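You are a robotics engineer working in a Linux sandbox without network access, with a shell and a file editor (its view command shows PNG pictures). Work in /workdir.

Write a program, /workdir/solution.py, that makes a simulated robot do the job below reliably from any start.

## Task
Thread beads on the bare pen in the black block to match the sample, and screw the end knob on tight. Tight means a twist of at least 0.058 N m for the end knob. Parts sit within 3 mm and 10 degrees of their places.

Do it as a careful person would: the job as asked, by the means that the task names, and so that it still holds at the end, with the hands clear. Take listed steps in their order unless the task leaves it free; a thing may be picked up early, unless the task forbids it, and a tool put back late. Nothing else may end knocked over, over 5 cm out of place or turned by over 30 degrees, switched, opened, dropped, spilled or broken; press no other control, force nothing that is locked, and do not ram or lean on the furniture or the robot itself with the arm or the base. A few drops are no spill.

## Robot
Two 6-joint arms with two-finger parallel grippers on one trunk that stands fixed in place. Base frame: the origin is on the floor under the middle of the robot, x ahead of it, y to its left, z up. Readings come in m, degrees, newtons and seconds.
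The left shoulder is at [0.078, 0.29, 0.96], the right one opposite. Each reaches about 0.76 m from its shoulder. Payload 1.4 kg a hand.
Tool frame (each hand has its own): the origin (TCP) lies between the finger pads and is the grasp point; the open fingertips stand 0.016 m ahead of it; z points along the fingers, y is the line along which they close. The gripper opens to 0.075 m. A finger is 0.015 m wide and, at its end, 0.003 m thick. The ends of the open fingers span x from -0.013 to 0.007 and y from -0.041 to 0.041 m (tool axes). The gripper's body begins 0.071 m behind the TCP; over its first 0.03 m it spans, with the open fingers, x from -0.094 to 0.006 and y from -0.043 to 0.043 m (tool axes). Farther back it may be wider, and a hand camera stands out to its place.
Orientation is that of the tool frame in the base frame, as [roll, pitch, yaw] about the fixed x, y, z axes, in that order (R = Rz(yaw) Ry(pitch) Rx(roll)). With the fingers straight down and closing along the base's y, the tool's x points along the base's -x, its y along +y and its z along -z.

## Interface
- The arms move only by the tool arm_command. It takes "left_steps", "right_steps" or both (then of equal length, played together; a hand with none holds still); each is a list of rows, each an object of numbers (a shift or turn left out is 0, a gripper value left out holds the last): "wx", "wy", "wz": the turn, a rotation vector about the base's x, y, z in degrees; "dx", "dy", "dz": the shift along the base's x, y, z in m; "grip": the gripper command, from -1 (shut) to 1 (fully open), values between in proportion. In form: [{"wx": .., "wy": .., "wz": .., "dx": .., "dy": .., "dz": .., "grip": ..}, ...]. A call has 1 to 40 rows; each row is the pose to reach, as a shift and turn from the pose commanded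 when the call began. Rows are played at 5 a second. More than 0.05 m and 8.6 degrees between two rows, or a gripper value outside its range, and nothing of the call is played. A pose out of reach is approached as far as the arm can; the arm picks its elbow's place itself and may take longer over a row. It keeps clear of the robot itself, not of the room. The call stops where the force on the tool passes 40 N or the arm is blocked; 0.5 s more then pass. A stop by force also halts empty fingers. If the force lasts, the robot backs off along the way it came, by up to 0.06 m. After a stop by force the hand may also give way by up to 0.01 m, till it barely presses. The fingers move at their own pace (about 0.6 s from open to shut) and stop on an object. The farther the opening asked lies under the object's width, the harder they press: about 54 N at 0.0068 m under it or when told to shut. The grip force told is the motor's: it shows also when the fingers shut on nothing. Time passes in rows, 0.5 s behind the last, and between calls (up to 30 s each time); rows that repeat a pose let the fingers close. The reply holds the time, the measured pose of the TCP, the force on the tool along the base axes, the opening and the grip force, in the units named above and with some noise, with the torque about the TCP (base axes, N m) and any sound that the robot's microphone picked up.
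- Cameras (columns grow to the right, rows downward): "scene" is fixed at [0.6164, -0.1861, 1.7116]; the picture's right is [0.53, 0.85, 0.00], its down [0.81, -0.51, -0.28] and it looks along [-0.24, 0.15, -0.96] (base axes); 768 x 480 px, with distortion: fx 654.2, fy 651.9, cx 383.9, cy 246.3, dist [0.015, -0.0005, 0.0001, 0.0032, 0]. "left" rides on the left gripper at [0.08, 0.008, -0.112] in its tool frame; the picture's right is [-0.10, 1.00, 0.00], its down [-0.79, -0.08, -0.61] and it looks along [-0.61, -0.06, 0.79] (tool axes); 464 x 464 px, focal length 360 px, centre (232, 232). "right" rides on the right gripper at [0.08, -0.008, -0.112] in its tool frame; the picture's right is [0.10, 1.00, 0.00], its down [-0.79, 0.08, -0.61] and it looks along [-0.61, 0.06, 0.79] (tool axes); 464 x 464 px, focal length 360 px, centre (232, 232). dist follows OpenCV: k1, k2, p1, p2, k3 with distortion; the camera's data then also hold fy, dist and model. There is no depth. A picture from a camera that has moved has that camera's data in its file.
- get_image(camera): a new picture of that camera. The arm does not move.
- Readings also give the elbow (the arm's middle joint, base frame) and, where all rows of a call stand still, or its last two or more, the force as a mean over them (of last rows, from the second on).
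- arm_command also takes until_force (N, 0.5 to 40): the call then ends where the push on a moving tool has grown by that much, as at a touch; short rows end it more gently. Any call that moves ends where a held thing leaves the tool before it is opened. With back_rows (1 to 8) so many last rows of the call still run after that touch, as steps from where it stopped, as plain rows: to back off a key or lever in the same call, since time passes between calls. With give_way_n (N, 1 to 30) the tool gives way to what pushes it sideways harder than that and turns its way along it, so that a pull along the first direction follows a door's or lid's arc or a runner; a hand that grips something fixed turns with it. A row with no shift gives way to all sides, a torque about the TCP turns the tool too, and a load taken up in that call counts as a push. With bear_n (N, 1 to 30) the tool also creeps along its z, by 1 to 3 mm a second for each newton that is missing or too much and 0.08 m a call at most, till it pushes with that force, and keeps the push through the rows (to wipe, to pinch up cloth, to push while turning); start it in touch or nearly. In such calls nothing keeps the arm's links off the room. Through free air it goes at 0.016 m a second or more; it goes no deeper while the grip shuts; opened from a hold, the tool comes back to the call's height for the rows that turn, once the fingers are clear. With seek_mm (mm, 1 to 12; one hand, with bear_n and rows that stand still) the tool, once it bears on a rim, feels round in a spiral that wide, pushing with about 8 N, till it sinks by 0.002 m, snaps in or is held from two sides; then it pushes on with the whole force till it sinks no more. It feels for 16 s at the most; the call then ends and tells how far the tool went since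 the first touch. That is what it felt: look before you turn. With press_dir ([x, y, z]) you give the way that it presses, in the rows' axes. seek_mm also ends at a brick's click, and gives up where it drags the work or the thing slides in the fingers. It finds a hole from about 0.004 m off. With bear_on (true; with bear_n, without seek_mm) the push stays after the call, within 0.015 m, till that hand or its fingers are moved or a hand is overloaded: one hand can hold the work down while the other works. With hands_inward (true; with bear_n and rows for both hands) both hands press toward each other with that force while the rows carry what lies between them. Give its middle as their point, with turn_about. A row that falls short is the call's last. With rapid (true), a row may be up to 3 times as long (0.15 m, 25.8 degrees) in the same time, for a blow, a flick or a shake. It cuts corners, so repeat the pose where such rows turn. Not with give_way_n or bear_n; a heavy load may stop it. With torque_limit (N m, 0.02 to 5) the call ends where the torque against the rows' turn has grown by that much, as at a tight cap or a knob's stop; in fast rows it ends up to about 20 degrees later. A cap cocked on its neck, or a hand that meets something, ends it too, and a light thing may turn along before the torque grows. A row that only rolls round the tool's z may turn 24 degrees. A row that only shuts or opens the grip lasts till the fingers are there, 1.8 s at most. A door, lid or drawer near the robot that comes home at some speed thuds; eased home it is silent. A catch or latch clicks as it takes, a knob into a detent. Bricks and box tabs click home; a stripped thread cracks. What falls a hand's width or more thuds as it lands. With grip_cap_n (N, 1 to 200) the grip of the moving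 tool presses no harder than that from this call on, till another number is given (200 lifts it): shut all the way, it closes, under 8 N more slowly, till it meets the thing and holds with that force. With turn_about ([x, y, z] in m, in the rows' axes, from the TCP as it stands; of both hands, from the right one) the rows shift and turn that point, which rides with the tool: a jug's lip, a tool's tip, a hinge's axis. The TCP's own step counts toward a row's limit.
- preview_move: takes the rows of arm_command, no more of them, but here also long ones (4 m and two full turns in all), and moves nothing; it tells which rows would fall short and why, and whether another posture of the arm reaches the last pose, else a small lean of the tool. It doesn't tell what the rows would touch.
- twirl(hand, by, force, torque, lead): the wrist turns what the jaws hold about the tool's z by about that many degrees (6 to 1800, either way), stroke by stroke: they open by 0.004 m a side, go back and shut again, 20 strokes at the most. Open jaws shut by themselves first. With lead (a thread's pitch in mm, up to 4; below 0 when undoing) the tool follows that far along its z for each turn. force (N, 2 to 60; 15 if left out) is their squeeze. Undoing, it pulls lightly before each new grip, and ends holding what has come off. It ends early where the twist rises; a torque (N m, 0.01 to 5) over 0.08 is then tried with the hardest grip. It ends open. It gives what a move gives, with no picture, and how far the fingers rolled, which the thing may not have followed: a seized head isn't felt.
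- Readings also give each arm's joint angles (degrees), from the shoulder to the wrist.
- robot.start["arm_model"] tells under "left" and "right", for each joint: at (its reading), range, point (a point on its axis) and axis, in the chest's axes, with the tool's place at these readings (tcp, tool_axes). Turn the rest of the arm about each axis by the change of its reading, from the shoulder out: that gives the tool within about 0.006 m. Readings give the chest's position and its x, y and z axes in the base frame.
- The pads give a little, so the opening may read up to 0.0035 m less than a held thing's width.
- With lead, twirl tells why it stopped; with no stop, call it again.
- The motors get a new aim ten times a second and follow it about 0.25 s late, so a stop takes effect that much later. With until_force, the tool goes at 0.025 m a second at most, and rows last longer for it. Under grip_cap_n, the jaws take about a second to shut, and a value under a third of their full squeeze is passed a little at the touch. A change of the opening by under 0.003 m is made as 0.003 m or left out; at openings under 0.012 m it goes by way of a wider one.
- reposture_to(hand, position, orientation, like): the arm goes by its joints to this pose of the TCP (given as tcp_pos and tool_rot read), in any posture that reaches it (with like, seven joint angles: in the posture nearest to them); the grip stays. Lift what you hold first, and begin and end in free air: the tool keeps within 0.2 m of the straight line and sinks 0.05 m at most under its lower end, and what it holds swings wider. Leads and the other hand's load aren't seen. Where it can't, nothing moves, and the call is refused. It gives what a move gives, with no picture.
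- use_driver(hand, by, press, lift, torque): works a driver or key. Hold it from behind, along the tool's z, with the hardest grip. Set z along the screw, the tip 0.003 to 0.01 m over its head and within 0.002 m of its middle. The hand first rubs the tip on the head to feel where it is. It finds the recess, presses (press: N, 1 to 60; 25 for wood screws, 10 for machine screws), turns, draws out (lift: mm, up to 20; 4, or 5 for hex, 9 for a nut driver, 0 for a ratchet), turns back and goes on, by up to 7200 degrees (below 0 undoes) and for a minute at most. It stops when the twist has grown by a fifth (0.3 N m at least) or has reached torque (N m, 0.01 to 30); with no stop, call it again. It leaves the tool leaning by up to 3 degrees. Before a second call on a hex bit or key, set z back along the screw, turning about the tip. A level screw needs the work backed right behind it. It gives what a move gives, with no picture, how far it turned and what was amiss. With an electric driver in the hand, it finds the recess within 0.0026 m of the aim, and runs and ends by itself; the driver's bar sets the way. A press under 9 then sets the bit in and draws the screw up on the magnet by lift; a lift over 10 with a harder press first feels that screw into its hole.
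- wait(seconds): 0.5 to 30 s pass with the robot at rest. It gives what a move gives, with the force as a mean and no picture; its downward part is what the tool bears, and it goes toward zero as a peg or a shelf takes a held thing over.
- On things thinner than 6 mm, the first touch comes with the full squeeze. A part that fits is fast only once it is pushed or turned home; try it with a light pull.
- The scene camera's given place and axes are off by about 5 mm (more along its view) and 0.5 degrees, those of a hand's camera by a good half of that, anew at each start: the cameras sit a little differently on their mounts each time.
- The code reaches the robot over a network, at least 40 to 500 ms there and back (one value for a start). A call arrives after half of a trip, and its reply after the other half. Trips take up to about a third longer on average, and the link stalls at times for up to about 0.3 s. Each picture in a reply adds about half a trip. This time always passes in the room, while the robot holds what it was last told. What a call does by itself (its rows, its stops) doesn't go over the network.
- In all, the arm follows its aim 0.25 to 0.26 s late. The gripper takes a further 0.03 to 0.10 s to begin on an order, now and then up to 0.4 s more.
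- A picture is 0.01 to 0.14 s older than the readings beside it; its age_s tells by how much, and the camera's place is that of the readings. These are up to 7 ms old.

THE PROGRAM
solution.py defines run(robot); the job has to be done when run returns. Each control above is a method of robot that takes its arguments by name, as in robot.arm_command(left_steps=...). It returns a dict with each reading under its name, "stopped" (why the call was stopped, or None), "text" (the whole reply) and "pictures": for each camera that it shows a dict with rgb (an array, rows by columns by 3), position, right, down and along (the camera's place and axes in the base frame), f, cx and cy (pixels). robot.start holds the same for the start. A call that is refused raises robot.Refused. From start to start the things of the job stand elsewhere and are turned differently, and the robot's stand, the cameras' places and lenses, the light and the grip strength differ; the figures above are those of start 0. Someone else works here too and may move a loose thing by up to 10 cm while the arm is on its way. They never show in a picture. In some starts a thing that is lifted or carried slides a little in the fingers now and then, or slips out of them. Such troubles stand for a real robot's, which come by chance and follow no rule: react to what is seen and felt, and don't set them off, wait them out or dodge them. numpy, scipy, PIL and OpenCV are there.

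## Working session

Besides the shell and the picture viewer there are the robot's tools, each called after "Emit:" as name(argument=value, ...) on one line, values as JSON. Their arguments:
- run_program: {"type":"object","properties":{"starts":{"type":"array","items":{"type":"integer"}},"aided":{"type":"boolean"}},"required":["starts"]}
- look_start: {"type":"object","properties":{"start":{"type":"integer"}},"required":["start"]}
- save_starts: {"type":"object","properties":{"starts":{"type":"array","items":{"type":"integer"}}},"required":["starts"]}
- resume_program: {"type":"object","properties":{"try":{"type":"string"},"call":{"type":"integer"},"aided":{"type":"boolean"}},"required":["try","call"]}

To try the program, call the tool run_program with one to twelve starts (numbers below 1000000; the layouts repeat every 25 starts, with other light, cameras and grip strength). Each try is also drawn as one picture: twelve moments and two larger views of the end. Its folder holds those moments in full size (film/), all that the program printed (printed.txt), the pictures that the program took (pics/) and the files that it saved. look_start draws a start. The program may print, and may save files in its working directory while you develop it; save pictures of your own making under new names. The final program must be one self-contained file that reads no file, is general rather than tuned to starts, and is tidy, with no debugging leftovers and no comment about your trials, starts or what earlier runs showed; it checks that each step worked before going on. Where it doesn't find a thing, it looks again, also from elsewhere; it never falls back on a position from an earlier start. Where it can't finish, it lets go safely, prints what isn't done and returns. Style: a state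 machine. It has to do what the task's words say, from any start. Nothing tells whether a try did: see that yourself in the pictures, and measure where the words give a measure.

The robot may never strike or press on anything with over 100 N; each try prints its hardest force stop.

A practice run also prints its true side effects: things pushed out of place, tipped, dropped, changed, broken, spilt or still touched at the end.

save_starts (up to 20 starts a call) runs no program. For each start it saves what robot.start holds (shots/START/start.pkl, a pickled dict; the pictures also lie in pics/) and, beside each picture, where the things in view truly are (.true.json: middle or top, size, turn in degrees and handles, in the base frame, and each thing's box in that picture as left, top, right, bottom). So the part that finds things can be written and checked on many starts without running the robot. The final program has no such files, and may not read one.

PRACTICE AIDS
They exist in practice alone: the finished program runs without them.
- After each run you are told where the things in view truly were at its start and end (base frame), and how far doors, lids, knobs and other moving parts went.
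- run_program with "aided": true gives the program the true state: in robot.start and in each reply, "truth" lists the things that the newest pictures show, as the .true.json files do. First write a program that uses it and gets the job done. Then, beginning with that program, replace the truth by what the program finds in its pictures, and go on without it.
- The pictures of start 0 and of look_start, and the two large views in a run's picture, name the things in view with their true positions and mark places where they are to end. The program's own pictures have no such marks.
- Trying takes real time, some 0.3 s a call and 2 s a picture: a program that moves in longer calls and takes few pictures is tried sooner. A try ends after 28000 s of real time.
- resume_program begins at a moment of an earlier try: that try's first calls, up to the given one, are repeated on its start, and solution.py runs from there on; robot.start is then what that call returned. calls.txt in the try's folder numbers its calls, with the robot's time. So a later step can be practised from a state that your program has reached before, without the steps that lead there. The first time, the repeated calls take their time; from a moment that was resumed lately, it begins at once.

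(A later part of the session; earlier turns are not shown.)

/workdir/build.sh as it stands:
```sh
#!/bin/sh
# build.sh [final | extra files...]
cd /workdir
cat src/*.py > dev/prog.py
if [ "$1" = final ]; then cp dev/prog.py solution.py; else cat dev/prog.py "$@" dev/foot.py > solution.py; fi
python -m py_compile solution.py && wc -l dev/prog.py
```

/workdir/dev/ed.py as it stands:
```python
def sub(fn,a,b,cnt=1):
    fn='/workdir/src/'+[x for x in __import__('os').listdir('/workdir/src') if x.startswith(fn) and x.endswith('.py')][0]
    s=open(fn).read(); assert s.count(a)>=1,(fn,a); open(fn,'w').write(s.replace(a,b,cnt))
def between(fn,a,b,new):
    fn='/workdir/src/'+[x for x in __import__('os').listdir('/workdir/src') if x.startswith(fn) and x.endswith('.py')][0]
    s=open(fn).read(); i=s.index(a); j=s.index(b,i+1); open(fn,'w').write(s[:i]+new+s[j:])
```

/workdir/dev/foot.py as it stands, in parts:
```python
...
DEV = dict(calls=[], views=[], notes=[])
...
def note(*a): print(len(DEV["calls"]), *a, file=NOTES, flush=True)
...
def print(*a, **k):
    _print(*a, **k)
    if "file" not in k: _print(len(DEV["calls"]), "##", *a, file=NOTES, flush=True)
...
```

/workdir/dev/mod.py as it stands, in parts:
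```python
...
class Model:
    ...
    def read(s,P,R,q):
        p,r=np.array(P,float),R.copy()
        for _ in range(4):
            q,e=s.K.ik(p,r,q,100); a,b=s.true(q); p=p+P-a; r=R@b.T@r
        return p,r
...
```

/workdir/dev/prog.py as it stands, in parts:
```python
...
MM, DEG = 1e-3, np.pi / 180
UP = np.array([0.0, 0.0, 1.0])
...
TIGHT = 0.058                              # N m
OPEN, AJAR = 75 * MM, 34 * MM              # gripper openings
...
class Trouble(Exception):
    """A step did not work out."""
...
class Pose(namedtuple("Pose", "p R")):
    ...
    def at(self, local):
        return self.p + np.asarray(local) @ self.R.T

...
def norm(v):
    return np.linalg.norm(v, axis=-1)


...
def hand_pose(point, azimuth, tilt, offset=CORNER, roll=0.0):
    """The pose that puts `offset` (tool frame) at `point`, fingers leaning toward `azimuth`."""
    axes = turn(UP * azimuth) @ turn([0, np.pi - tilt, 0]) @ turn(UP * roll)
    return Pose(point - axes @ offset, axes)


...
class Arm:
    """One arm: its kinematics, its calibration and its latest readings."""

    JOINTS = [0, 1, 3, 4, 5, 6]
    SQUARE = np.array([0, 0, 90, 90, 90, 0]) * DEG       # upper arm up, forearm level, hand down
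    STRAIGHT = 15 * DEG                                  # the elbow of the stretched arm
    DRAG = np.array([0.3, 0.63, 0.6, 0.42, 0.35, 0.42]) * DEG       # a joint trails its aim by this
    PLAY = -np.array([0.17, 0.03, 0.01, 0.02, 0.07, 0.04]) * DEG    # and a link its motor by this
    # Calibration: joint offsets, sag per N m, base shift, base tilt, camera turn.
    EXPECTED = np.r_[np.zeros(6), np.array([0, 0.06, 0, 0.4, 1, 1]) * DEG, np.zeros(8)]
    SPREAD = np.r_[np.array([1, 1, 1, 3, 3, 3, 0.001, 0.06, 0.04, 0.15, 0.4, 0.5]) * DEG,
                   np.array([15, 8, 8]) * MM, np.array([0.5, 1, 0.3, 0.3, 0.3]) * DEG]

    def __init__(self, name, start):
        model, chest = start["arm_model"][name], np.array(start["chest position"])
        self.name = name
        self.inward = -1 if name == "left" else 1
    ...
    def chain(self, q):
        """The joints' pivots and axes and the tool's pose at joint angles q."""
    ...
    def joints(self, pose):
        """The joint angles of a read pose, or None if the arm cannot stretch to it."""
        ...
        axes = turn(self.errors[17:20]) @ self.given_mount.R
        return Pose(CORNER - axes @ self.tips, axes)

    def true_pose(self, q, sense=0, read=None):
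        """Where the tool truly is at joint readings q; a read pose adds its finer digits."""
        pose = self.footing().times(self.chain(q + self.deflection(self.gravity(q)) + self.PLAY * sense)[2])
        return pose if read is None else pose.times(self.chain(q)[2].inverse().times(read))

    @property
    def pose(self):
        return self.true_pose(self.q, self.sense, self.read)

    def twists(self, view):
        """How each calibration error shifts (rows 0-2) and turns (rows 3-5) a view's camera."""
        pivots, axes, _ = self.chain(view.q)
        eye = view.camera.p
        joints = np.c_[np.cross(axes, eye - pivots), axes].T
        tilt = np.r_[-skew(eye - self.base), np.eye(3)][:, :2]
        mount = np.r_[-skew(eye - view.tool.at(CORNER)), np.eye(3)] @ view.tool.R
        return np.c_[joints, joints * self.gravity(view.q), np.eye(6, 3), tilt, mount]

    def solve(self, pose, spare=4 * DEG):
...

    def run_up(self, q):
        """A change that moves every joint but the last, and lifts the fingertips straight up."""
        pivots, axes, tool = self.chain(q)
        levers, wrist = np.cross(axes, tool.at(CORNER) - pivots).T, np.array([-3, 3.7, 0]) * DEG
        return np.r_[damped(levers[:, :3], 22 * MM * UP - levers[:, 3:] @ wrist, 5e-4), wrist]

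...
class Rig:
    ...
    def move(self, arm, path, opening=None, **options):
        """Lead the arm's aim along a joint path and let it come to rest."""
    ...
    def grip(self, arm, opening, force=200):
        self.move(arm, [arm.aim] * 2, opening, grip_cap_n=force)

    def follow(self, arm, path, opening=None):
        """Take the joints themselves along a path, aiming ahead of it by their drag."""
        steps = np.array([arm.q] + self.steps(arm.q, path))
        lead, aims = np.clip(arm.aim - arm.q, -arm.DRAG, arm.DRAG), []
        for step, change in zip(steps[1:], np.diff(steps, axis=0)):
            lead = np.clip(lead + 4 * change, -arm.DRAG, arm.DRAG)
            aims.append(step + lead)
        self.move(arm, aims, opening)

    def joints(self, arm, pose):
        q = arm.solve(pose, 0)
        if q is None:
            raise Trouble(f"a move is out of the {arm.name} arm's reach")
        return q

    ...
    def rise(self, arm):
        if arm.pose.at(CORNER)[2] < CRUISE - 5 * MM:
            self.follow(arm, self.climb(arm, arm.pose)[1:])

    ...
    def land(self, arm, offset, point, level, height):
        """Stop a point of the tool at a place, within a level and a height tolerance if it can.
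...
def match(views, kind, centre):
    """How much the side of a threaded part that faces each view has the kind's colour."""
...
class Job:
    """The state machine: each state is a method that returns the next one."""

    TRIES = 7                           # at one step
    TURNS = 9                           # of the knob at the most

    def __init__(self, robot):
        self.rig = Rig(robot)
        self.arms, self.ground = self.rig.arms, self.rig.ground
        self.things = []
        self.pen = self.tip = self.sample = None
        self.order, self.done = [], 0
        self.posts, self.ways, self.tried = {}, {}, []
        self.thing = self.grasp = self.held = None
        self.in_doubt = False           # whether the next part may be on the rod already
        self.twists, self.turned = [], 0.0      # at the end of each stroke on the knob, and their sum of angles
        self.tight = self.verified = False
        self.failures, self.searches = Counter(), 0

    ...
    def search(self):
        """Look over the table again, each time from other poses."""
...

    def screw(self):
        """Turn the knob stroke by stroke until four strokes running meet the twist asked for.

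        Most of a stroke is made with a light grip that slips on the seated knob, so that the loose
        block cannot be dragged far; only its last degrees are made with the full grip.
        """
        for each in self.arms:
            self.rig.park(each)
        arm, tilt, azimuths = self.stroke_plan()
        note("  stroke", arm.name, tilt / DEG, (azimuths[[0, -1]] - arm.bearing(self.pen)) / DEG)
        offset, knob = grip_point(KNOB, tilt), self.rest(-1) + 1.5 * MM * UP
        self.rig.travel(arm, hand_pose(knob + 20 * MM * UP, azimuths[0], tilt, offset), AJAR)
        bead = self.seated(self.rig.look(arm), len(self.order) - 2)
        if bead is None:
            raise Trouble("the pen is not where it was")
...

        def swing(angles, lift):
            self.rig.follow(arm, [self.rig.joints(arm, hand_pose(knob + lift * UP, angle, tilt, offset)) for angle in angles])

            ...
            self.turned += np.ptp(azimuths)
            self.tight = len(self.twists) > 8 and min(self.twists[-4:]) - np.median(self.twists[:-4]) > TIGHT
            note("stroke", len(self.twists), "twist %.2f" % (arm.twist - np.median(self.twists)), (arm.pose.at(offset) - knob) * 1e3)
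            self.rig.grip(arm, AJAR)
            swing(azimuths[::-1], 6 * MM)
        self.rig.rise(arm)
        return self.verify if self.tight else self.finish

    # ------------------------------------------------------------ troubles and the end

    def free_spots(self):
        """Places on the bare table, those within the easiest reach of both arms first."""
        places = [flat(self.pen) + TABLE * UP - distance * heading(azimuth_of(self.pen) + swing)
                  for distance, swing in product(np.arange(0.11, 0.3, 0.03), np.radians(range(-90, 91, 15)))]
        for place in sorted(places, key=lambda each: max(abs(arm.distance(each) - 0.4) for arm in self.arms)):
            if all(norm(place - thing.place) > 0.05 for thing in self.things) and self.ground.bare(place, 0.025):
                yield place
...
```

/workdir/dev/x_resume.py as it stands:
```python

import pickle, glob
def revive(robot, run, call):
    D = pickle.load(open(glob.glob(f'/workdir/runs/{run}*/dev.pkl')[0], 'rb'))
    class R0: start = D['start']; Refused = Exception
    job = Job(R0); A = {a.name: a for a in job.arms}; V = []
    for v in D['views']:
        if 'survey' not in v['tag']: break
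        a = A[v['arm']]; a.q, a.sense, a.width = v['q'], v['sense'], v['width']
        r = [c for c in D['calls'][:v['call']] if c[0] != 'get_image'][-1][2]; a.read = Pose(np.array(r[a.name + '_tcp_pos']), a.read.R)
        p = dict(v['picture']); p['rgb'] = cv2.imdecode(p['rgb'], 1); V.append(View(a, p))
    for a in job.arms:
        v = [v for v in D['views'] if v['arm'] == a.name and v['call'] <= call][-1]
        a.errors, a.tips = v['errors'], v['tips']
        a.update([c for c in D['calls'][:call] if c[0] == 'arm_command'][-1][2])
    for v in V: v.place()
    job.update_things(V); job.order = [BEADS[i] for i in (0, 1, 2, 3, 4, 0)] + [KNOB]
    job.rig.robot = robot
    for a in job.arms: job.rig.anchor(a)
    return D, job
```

Emit:
resume_program(try="039_start135", call=599, aided=true)

```text
start 135: the program ran to its end; ended at 1760 s after 11 calls; force stops 0; side effects: bp knob is still touched; picture: runs/041_start135/film.png
truly, at the start (base frame, m): gold spacer bead middle [0.734, -0.038, 0.744], turned -95.0 degrees; purple round bead middle [0.38, 0.067, 0.747], turned 104.0 degrees; white faceted bead middle [0.482, 0.04, 0.745], turned -123.0 degrees; pink melon bead middle [0.469, -0.022, 0.748], turned -44.0 degrees; teal round bead middle [0.371, -0.079, 0.747], turned 6.0 degrees; gold spacer bead middle [0.661, 0.0, 0.744], turned -124.0 degrees; end knob middle [0.416, -0.056, 0.748], turned -157.0 degrees; pin board middle [0.529, 0.14, 0.747], turned -90.0 degrees; pin board middle [0.529, -0.12, 0.747], turned -90.0 degrees; bare pen middle [0.561, 0.01, 0.822], turned -90.0 degrees; blue faceted bead middle [0.555, -0.12, 0.755], turned -90.0 degrees; pen block middle [0.561, 0.01, 0.764], turned -90.0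 degrees; yellow round bead middle [0.607, 0.14, 0.757], turned -90.0 degrees; sample stand middle [0.605, 0.252, 0.823], turned -50.0 degrees; sliding lid middle [0.516, 0.412, 0.749], turned 0.0 degrees
truly, at the end (base frame, m): gold spacer bead middle [0.561, 0.01, 0.887], turned 146.0 degrees; purple round bead middle [0.561, 0.011, 0.835], turned 103.0 degrees; white faceted bead middle [0.561, 0.01, 0.847], turned -120.0 degrees; pink melon bead middle [0.561, 0.011, 0.86], turned -37.0 degrees; teal round bead middle [0.561, 0.011, 0.876], turned 4.0 degrees; gold spacer bead middle [0.561, 0.011, 0.824], turned -121.0 degrees; end knob middle [0.561, 0.01, 0.898], turned -81.0 degrees; bare pen middle [0.561, 0.01, 0.822], turned -94.0 degrees; pen block middle [0.561, 0.01, 0.764], turned -91.0 degrees; yellow round bead middle [0.607, 0.14, 0.757], turned -90.0 degrees; blue faceted bead middle [0.555, -0.12, 0.755], turned -90.0 degrees; pin board middle [0.529, 0.14, 0.747], turned -90.0 degrees; pin board middle [0.529, -0.12, 0.747], turned -90.0 degrees; sample stand middle [0.605, 0.252, 0.823], turned -50.0 degrees
Traceback (most recent call last):
  File "solution.py", line 1701, in run
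    try: _run(Logged(robot))
         ~~~~^^^^^^^^^^^^^^^
  File "solution.py", line 1663, in run
    swing(azimuths[-3:], -3 * MM, extra)
    ~~~~~^^^^^^^^^^^^^^^^^^^^^^^^^^^^^^^
  File "solution.py", line 1648, in swing
    self.rig.follow(arm, [self.rig.joints(arm, hand_pose(knob + lift * UP, angle, tilt, offset)) + extra for angle in angles])
    ~~~~~~~~~~~~~~~^^^^^^^^^^^^^^^^^^^^^^^^^^^^^^^^^^^^^^^^^^^^^^^^^^^^^^^^^^^^^^^^^^^^^^^^^^^^^^^^^^^^^^^^^^^^^^^^^^^^^^^^^^^
  File "solution.py", line 361, in follow
    self.move(arm, aims, opening)
    ~~~~~~~~~^^^^^^^^^^^^^^^^^^^^
  File "solution.py", line 349, in move
    raise Trouble(f"the {arm.name} arm stopped: {reply['stopped'] or 'it fell short'}")
<run_path>.Trouble: the left arm stopped: it fell short
calls 11 views 26 real 24 cpu 7 rss 333 (-1, -1) (-1, -1)
```

```bash
cd /workdir; sed -i "s/599, 6/599, 3.5/" dev/x_exp.py; ./build.sh dev/x_resume.py dev/x_exp.py
```

```text
1619 dev/prog.py
```

Emit:
resume_program(try="039_start135", call=599, aided=true)

```text
start 135: the program ran to its end; ended at 2206 s after 272 calls; force stops 0; side effects: none; picture: runs/042_start135/film.png
truly, at the start (base frame, m): gold spacer bead middle [0.734, -0.038, 0.744], turned -95.0 degrees; purple round bead middle [0.38, 0.067, 0.747], turned 104.0 degrees; white faceted bead middle [0.482, 0.04, 0.745], turned -123.0 degrees; pink melon bead middle [0.469, -0.022, 0.748], turned -44.0 degrees; teal round bead middle [0.371, -0.079, 0.747], turned 6.0 degrees; gold spacer bead middle [0.661, 0.0, 0.744], turned -124.0 degrees; end knob middle [0.416, -0.056, 0.748], turned -157.0 degrees; pin board middle [0.529, 0.14, 0.747], turned -90.0 degrees; pin board middle [0.529, -0.12, 0.747],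 turned -90.0 degrees; bare pen middle [0.561, 0.01, 0.822], turned -90.0 degrees; blue faceted bead middle [0.555, -0.12, 0.755], turned -90.0 degrees; pen block middle [0.561, 0.01, 0.764], turned -90.0 degrees; yellow round bead middle [0.607, 0.14, 0.757], turned -90.0 degrees; sample stand middle [0.605, 0.252, 0.823], turned -50.0 degrees; sliding lid middle [0.516, 0.412, 0.749], turned 0.0 degrees
truly, at the end (base frame, m): gold spacer bead middle [0.562, 0.011, 0.887], turned 73.0 degrees; purple round bead middle [0.561, 0.011, 0.835], turned 93.0 degrees; white faceted bead middle [0.561, 0.011, 0.847], turned -133.0 degrees; pink melon bead middle [0.562, 0.011, 0.86], turned -52.0 degrees; teal round bead middle [0.562, 0.011, 0.876], turned -59.0 degrees; gold spacer bead middle [0.561, 0.011, 0.824], turned -127.0 degrees; end knob middle [0.562, 0.011, 0.898], turned -91.0 degrees; bare pen middle [0.561, 0.01, 0.822], turned -97.0 degrees; pen block middle [0.561, 0.01, 0.764], turned -94.0 degrees; blue faceted bead middle [0.555, -0.12, 0.755], turned -90.0 degrees; yellow round bead middle [0.607, 0.14, 0.757], turned -90.0 degrees; pin board middle [0.529, -0.12, 0.747], turned -90.0 degrees; pin board middle [0.529, 0.14, 0.747], turned -90.0 degrees; sample stand middle [0.605, 0.252, 0.823], turned -50.0 degrees; sliding lid middle [0.516, 0.412, 0.749], turned 0.0 degrees
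0 [-0.12  0.84 -2.57] [-0.96 -1.92 -4.82] [-6.32  2.17  2.18  0.01 -0.03  0.07] tz 0.068 -68.0 -91.0 {'end knob': ([0.562, 0.01, 0.898], -83.0), 'pen block': ([0.561, 0.01, 0.764], -91.0)}
1 [ 1.11 -0.42  0.46] [-0.2  -1.97 -1.37] [-3.72  1.28  3.84  0.06  0.03  0.1 ] tz 0.097 -133.0 -91.0 {'end knob': ([0.562, 0.01, 0.898], -148.0), 'pen block': ([0.561, 0.01, 0.764], -91.0)}
2 [-0.   -0.15 -2.91] [-0.98 -0.69 -4.53] [-7.15  2.41  2.16  0.04 -0.06  0.12] tz 0.116 165.0 -91.0 {'end knob': ([0.562, 0.01, 0.898], 149.0), 'pen block': ([0.561, 0.01, 0.764], -91.0)}
3 [-0.49  0.32 -1.65] [-0.9  -0.97 -3.57] [-6.23  1.87  2.46  0.08 -0.03  0.15] tz 0.148 147.0 -91.0 {'end knob': ([0.562, 0.01, 0.898], 132.0), 'pen block': ([0.561, 0.01, 0.764], -91.0)}
4 [-0.33 -0.37  0.43] [-0.11 -2.4  -1.6 ] [-5.74  1.32  2.73  0.05 -0.02  0.16] tz 0.164 131.0 -91.0 {'end knob': ([0.562, 0.01, 0.898], 116.0), 'pen block': ([0.561, 0.01, 0.764], -91.0)}
5 [ 0.86  0.63 -5.54] [-0.94 -1.72 -6.88] [-6.21  2.01  1.48  0.03 -0.07  0.08] tz 0.080 66.0 -92.0 {'end knob': ([0.561, 0.011, 0.898], 50.0), 'pen block': ([0.561, 0.01, 0.764], -92.0)}
6 [ 0.2  -0.8  -2.87] [-0.79 -2.66 -4.75] [-6.83  2.07  2.22  0.04 -0.1   0.21] tz 0.212 48.0 -92.0 {'end knob': ([0.561, 0.01, 0.898], 42.0), 'pen block': ([0.561, 0.01, 0.764], -93.0)}
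7 [-0.9   0.29 -4.2 ] [-1.03 -1.22 -6.59] [-5.81  2.24  2.07  0.02 -0.01  0.08] tz 0.083 -3.0 -93.0 {'end knob': ([0.561, 0.01, 0.898], -18.0), 'pen block': ([0.561, 0.01, 0.764], -93.0)}
8 [-0.71 -0.04 -2.82] [-0.49 -2.86 -4.93] [-7.04  1.72  1.88  0.03 -0.1   0.23] tz 0.233 -21.0 -93.0 {'end knob': ([0.561, 0.01, 0.898], -27.0), 'pen block': ([0.561, 0.01, 0.764], -93.0)}
9 [ 0.68  0.32 -4.6 ] [-0.51 -1.2  -6.44] [-6.77  2.51  1.52  0.03 -0.06  0.07] tz 0.075 -76.0 -94.0 {'end knob': ([0.562, 0.011, 0.898], -92.0), 'pen block': ([0.561, 0.01, 0.764], -94.0)}
calls 272 views 26 real 385 cpu 8 rss 333 (-1, -1) (-1, -1)
```

```bash
cd /workdir/dev; cat > w47.py <<'E'
from off import *
import re
for f in sorted(glob.glob('/workdir/runs/%s_start*/notes.txt'%sys.argv[1])):
    L=open(f).read().split('\n'); num=lambda l:[float(x) for x in re.search(r'\[(.*?)\]',l).group(1).split()]
    G=[];E=[];P=[];n=0
    for i,l in enumerate(L):
        if re.match(r'\d+ +grip ',l): G.append(num(l)); P.append(-np.array(num(L[i-1])))
        if re.match(r'\d+ stroke \d',l): E.append(num(l))
    if not G: continue
    G,E,P=map(np.array,(G,E,P))
    print(f.split('/')[-2],'landed z %.1f+-%.1f'%(P[:,2].mean(),P[:,2].std()),'grip z %.1f+-%.1f [%.1f %.1f]'%(G[:,2].mean(),G[:,2].std(),G[:,2].min(),G[:,2].max()),'end z %.1f+-%.1f'%(E[:,2].mean(),E[:,2].std()),'xy',G[:,:2].mean(0),E[:,:2].mean(0),E[:,:2].std(0))
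E
python w47.py 039
```

```text
039_start110 landed z 0.2+-1.0 grip z -2.2+-1.4 [-5.3 0.7] end z -2.3+-1.1 xy [0.06 0.42] [ 0.26 -0.09] [0.55 0.84]
039_start113 landed z 0.5+-0.7 grip z 1.0+-0.8 [-0.4 2.6] end z 1.0+-0.7 xy [-0.37 -0.01] [ 0.68 -0.16] [1.   0.53]
039_start125 landed z -0.1+-0.7 grip z -0.5+-0.7 [-1.8 0.7] end z -0.8+-0.7 xy [ 0.11 -0.09] [ 0.13 -1.66] [0.34 0.53]
039_start128 landed z 0.4+-0.7 grip z 0.3+-0.9 [-1.3 2.3] end z -0.1+-0.9 xy [-0.01 -0.53] [ 0.87 -0.19] [0.54 0.77]
039_start130 landed z 0.0+-0.6 grip z 0.0+-0.5 [-0.9 1.2] end z -0.2+-0.5 xy [-0.22 -0.55] [-0.44 -1.35] [0.48 0.54]
039_start131 landed z 0.4+-0.7 grip z 0.0+-0.7 [-1.5 1.2] end z -0.1+-0.7 xy [ 0.04 -0.16] [ 0.27 -0.36] [0.48 0.52]
039_start132 landed z 0.0+-0.7 grip z 0.1+-0.8 [-1.1 2.1] end z -0.1+-0.8 xy [0.54 0.29] [ 2.12 -0.23] [0.88 1.3 ]
039_start133 landed z -0.2+-0.7 grip z -0.2+-0.7 [-1.3 0.8] end z -0.6+-0.6 xy [-0.53 -0.02] [ 0.51 -0.16] [0.81 0.48]
039_start135 landed z 0.1+-0.8 grip z -1.8+-1.3 [-5.2 0.3] end z -1.7+-1.1 xy [-0.13  0.35] [-1.39 -1.02] [1.08 0.88]
039_start138 landed z 0.3+-0.8 grip z 0.1+-0.8 [-2.2 1.4] end z -0.1+-0.8 xy [-0.38 -0.54] [ 0.27 -0.94] [0.62 0.47]
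039_start160 landed z -0.1+-0.9 grip z -1.7+-1.1 [-3.8 0.8] end z -1.9+-1.0 xy [-0.26  0.16] [-0.51 -1.4 ] [0.4  0.74]
039_start185 landed z 0.1+-1.0 grip z -1.4+-1.1 [-4.1 0.4] end z -1.6+-0.9 xy [-0.2   0.07] [-1.05 -1.29] [0.42 0.61]
```

```bash
cd /workdir/dev; cp -r ../src src_039; cat > e17.py <<'E'
from ed import *
sub('b','''    # Calibration: joint offsets''','''    STIFFNESS = np.array([80, 80, 80, 40, 25, 25])                  # of the motors, N m per radian
    # Calibration: joint offsets''')
sub('b','''    def run_up(self, q):''','''    def push(self, force):
        """How far the aim has to lead the joints for the tool to push with a force."""
        pivots, axes, tool = self.chain(self.q)
        return np.cross(axes, tool.p - pivots) @ force / self.STIFFNESS

    def run_up(self, q):''')
sub('c','''    def follow(self, arm, path, opening=None):''','''    def mean_twist(self, arm):
        """The torque on the resting tool about the vertical, from many readings."""
        return np.mean([self.robot.wait(seconds=0.5)[arm.name + "_ft_torque"][2] for _ in range(16)])

    def follow(self, arm, path, opening=None):''')
sub('g','''        self.twists, self.turned = [], 0.0      # at the end of each stroke on the knob, and their sum of angles
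        self.tight = self.verified = False
''','''        self.twists = []                # read at the end of each stroke on the knob
        self.turned = self.surplus = 0.0        # the sums of the strokes' angles and of their twists beyond TIGHT
        self.verified = False
''')
sub('g','''    @property
    def seat(self):''','''    @property
    def tight(self):
        return self.surplus > self.MARGIN

    @property
    def seat(self):''')
sub('g','''    TURNS = 9                           # of the knob at the most
''','''    TURNS = 9                           # of the knob at the most
    MARGIN = 0.035                      # N m, several times the error of a measured twist
''')
between('g','    def screw(self):','        for each in self.arms:','''    def screw(self):
        """Turn the knob stroke by stroke until the wrist has clearly felt the twist asked for.

        Most of a stroke is made with a light grip that slips on the seated knob. Only its last
        degrees are made with the full grip, pressing down so that the loose block stays put.
        """
''')
between('g','        def swing(angles, lift):','    # ------------------------------------------------------------ troubles','''        def swing(angles, lift, lead=0):
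            poses = [hand_pose(knob + lift * UP, angle, tilt, offset) for angle in angles]
            self.rig.follow(arm, [self.rig.joints(arm, pose) + lead for pose in poses])

        sag = 0.0                       # of the hand while the fingers shut
        while self.turned < self.TURNS * 2 * np.pi and not self.tight:
            self.rig.land(arm, offset, knob + sag * UP, 2 * MM, 1.5 * MM)
            self.rig.grip(arm, 0, 14)
            note("  grip", (arm.pose.at(offset) - knob) * 1e3, arm.width * 1e3, DEV['calls'][-1][2][arm.name + '_grasp_force'])
            if not 11 * MM < arm.width < 16 * MM:
                self.done -= arm.width < 8 * MM
                raise Trouble("the fingers do not hold the knob")
            sag += 0.3 * (knob - arm.pose.at(offset))[2]
            swing(azimuths[1:-3], -3 * MM)
            self.rig.grip(arm, 0)
            press = arm.push(-3 * UP)
            swing(azimuths[-3:], -2 * MM, press)
            self.turned += np.ptp(azimuths)
            note("stroke", len(self.twists) + 1, "twist %.2f" % (arm.twist - np.median(self.twists + [arm.twist])), (arm.pose.at(offset) - knob) * 1e3, norm(arm.chain(arm.aim)[2].p - arm.read.p))
            self.feel_twist(arm)
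            self.rig.move(arm, [arm.aim - press])
            self.rig.grip(arm, AJAR)
            swing(azimuths[::-1], 6 * MM)
        self.rig.rise(arm)
        return self.verify if self.tight else self.finish

    def feel_twist(self, arm):
        """Measure the knob's twist if a reading stands out from the wrist's friction in the other strokes."""
        self.twists.append(arm.twist)
        friction = np.median(self.twists)
        if len(self.twists) > 5 and arm.twist - friction > TIGHT / 2:
            twist = self.rig.mean_twist(arm) - friction
            self.surplus += max(0, twist - TIGHT)
            if twist > TIGHT / 2:
                print(f"the knob resists with {twist:.3f} N m")

''')
E
python e17.py; cd ..; ./build.sh; grep -n "self.tight" src/*.py
```

```text
1649 dev/prog.py
src/g_job.py:226:        return self.choose if self.done < len(self.order) else self.verify if self.tight else self.screw
src/g_job.py:571:        while self.turned < self.TURNS * 2 * np.pi and not self.tight:
src/g_job.py:590:        return self.verify if self.tight else self.finish
src/g_job.py:662:        left += ["tightening the knob"] * (not self.tight) + ["the check against the sample"] * (not self.verified)
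```

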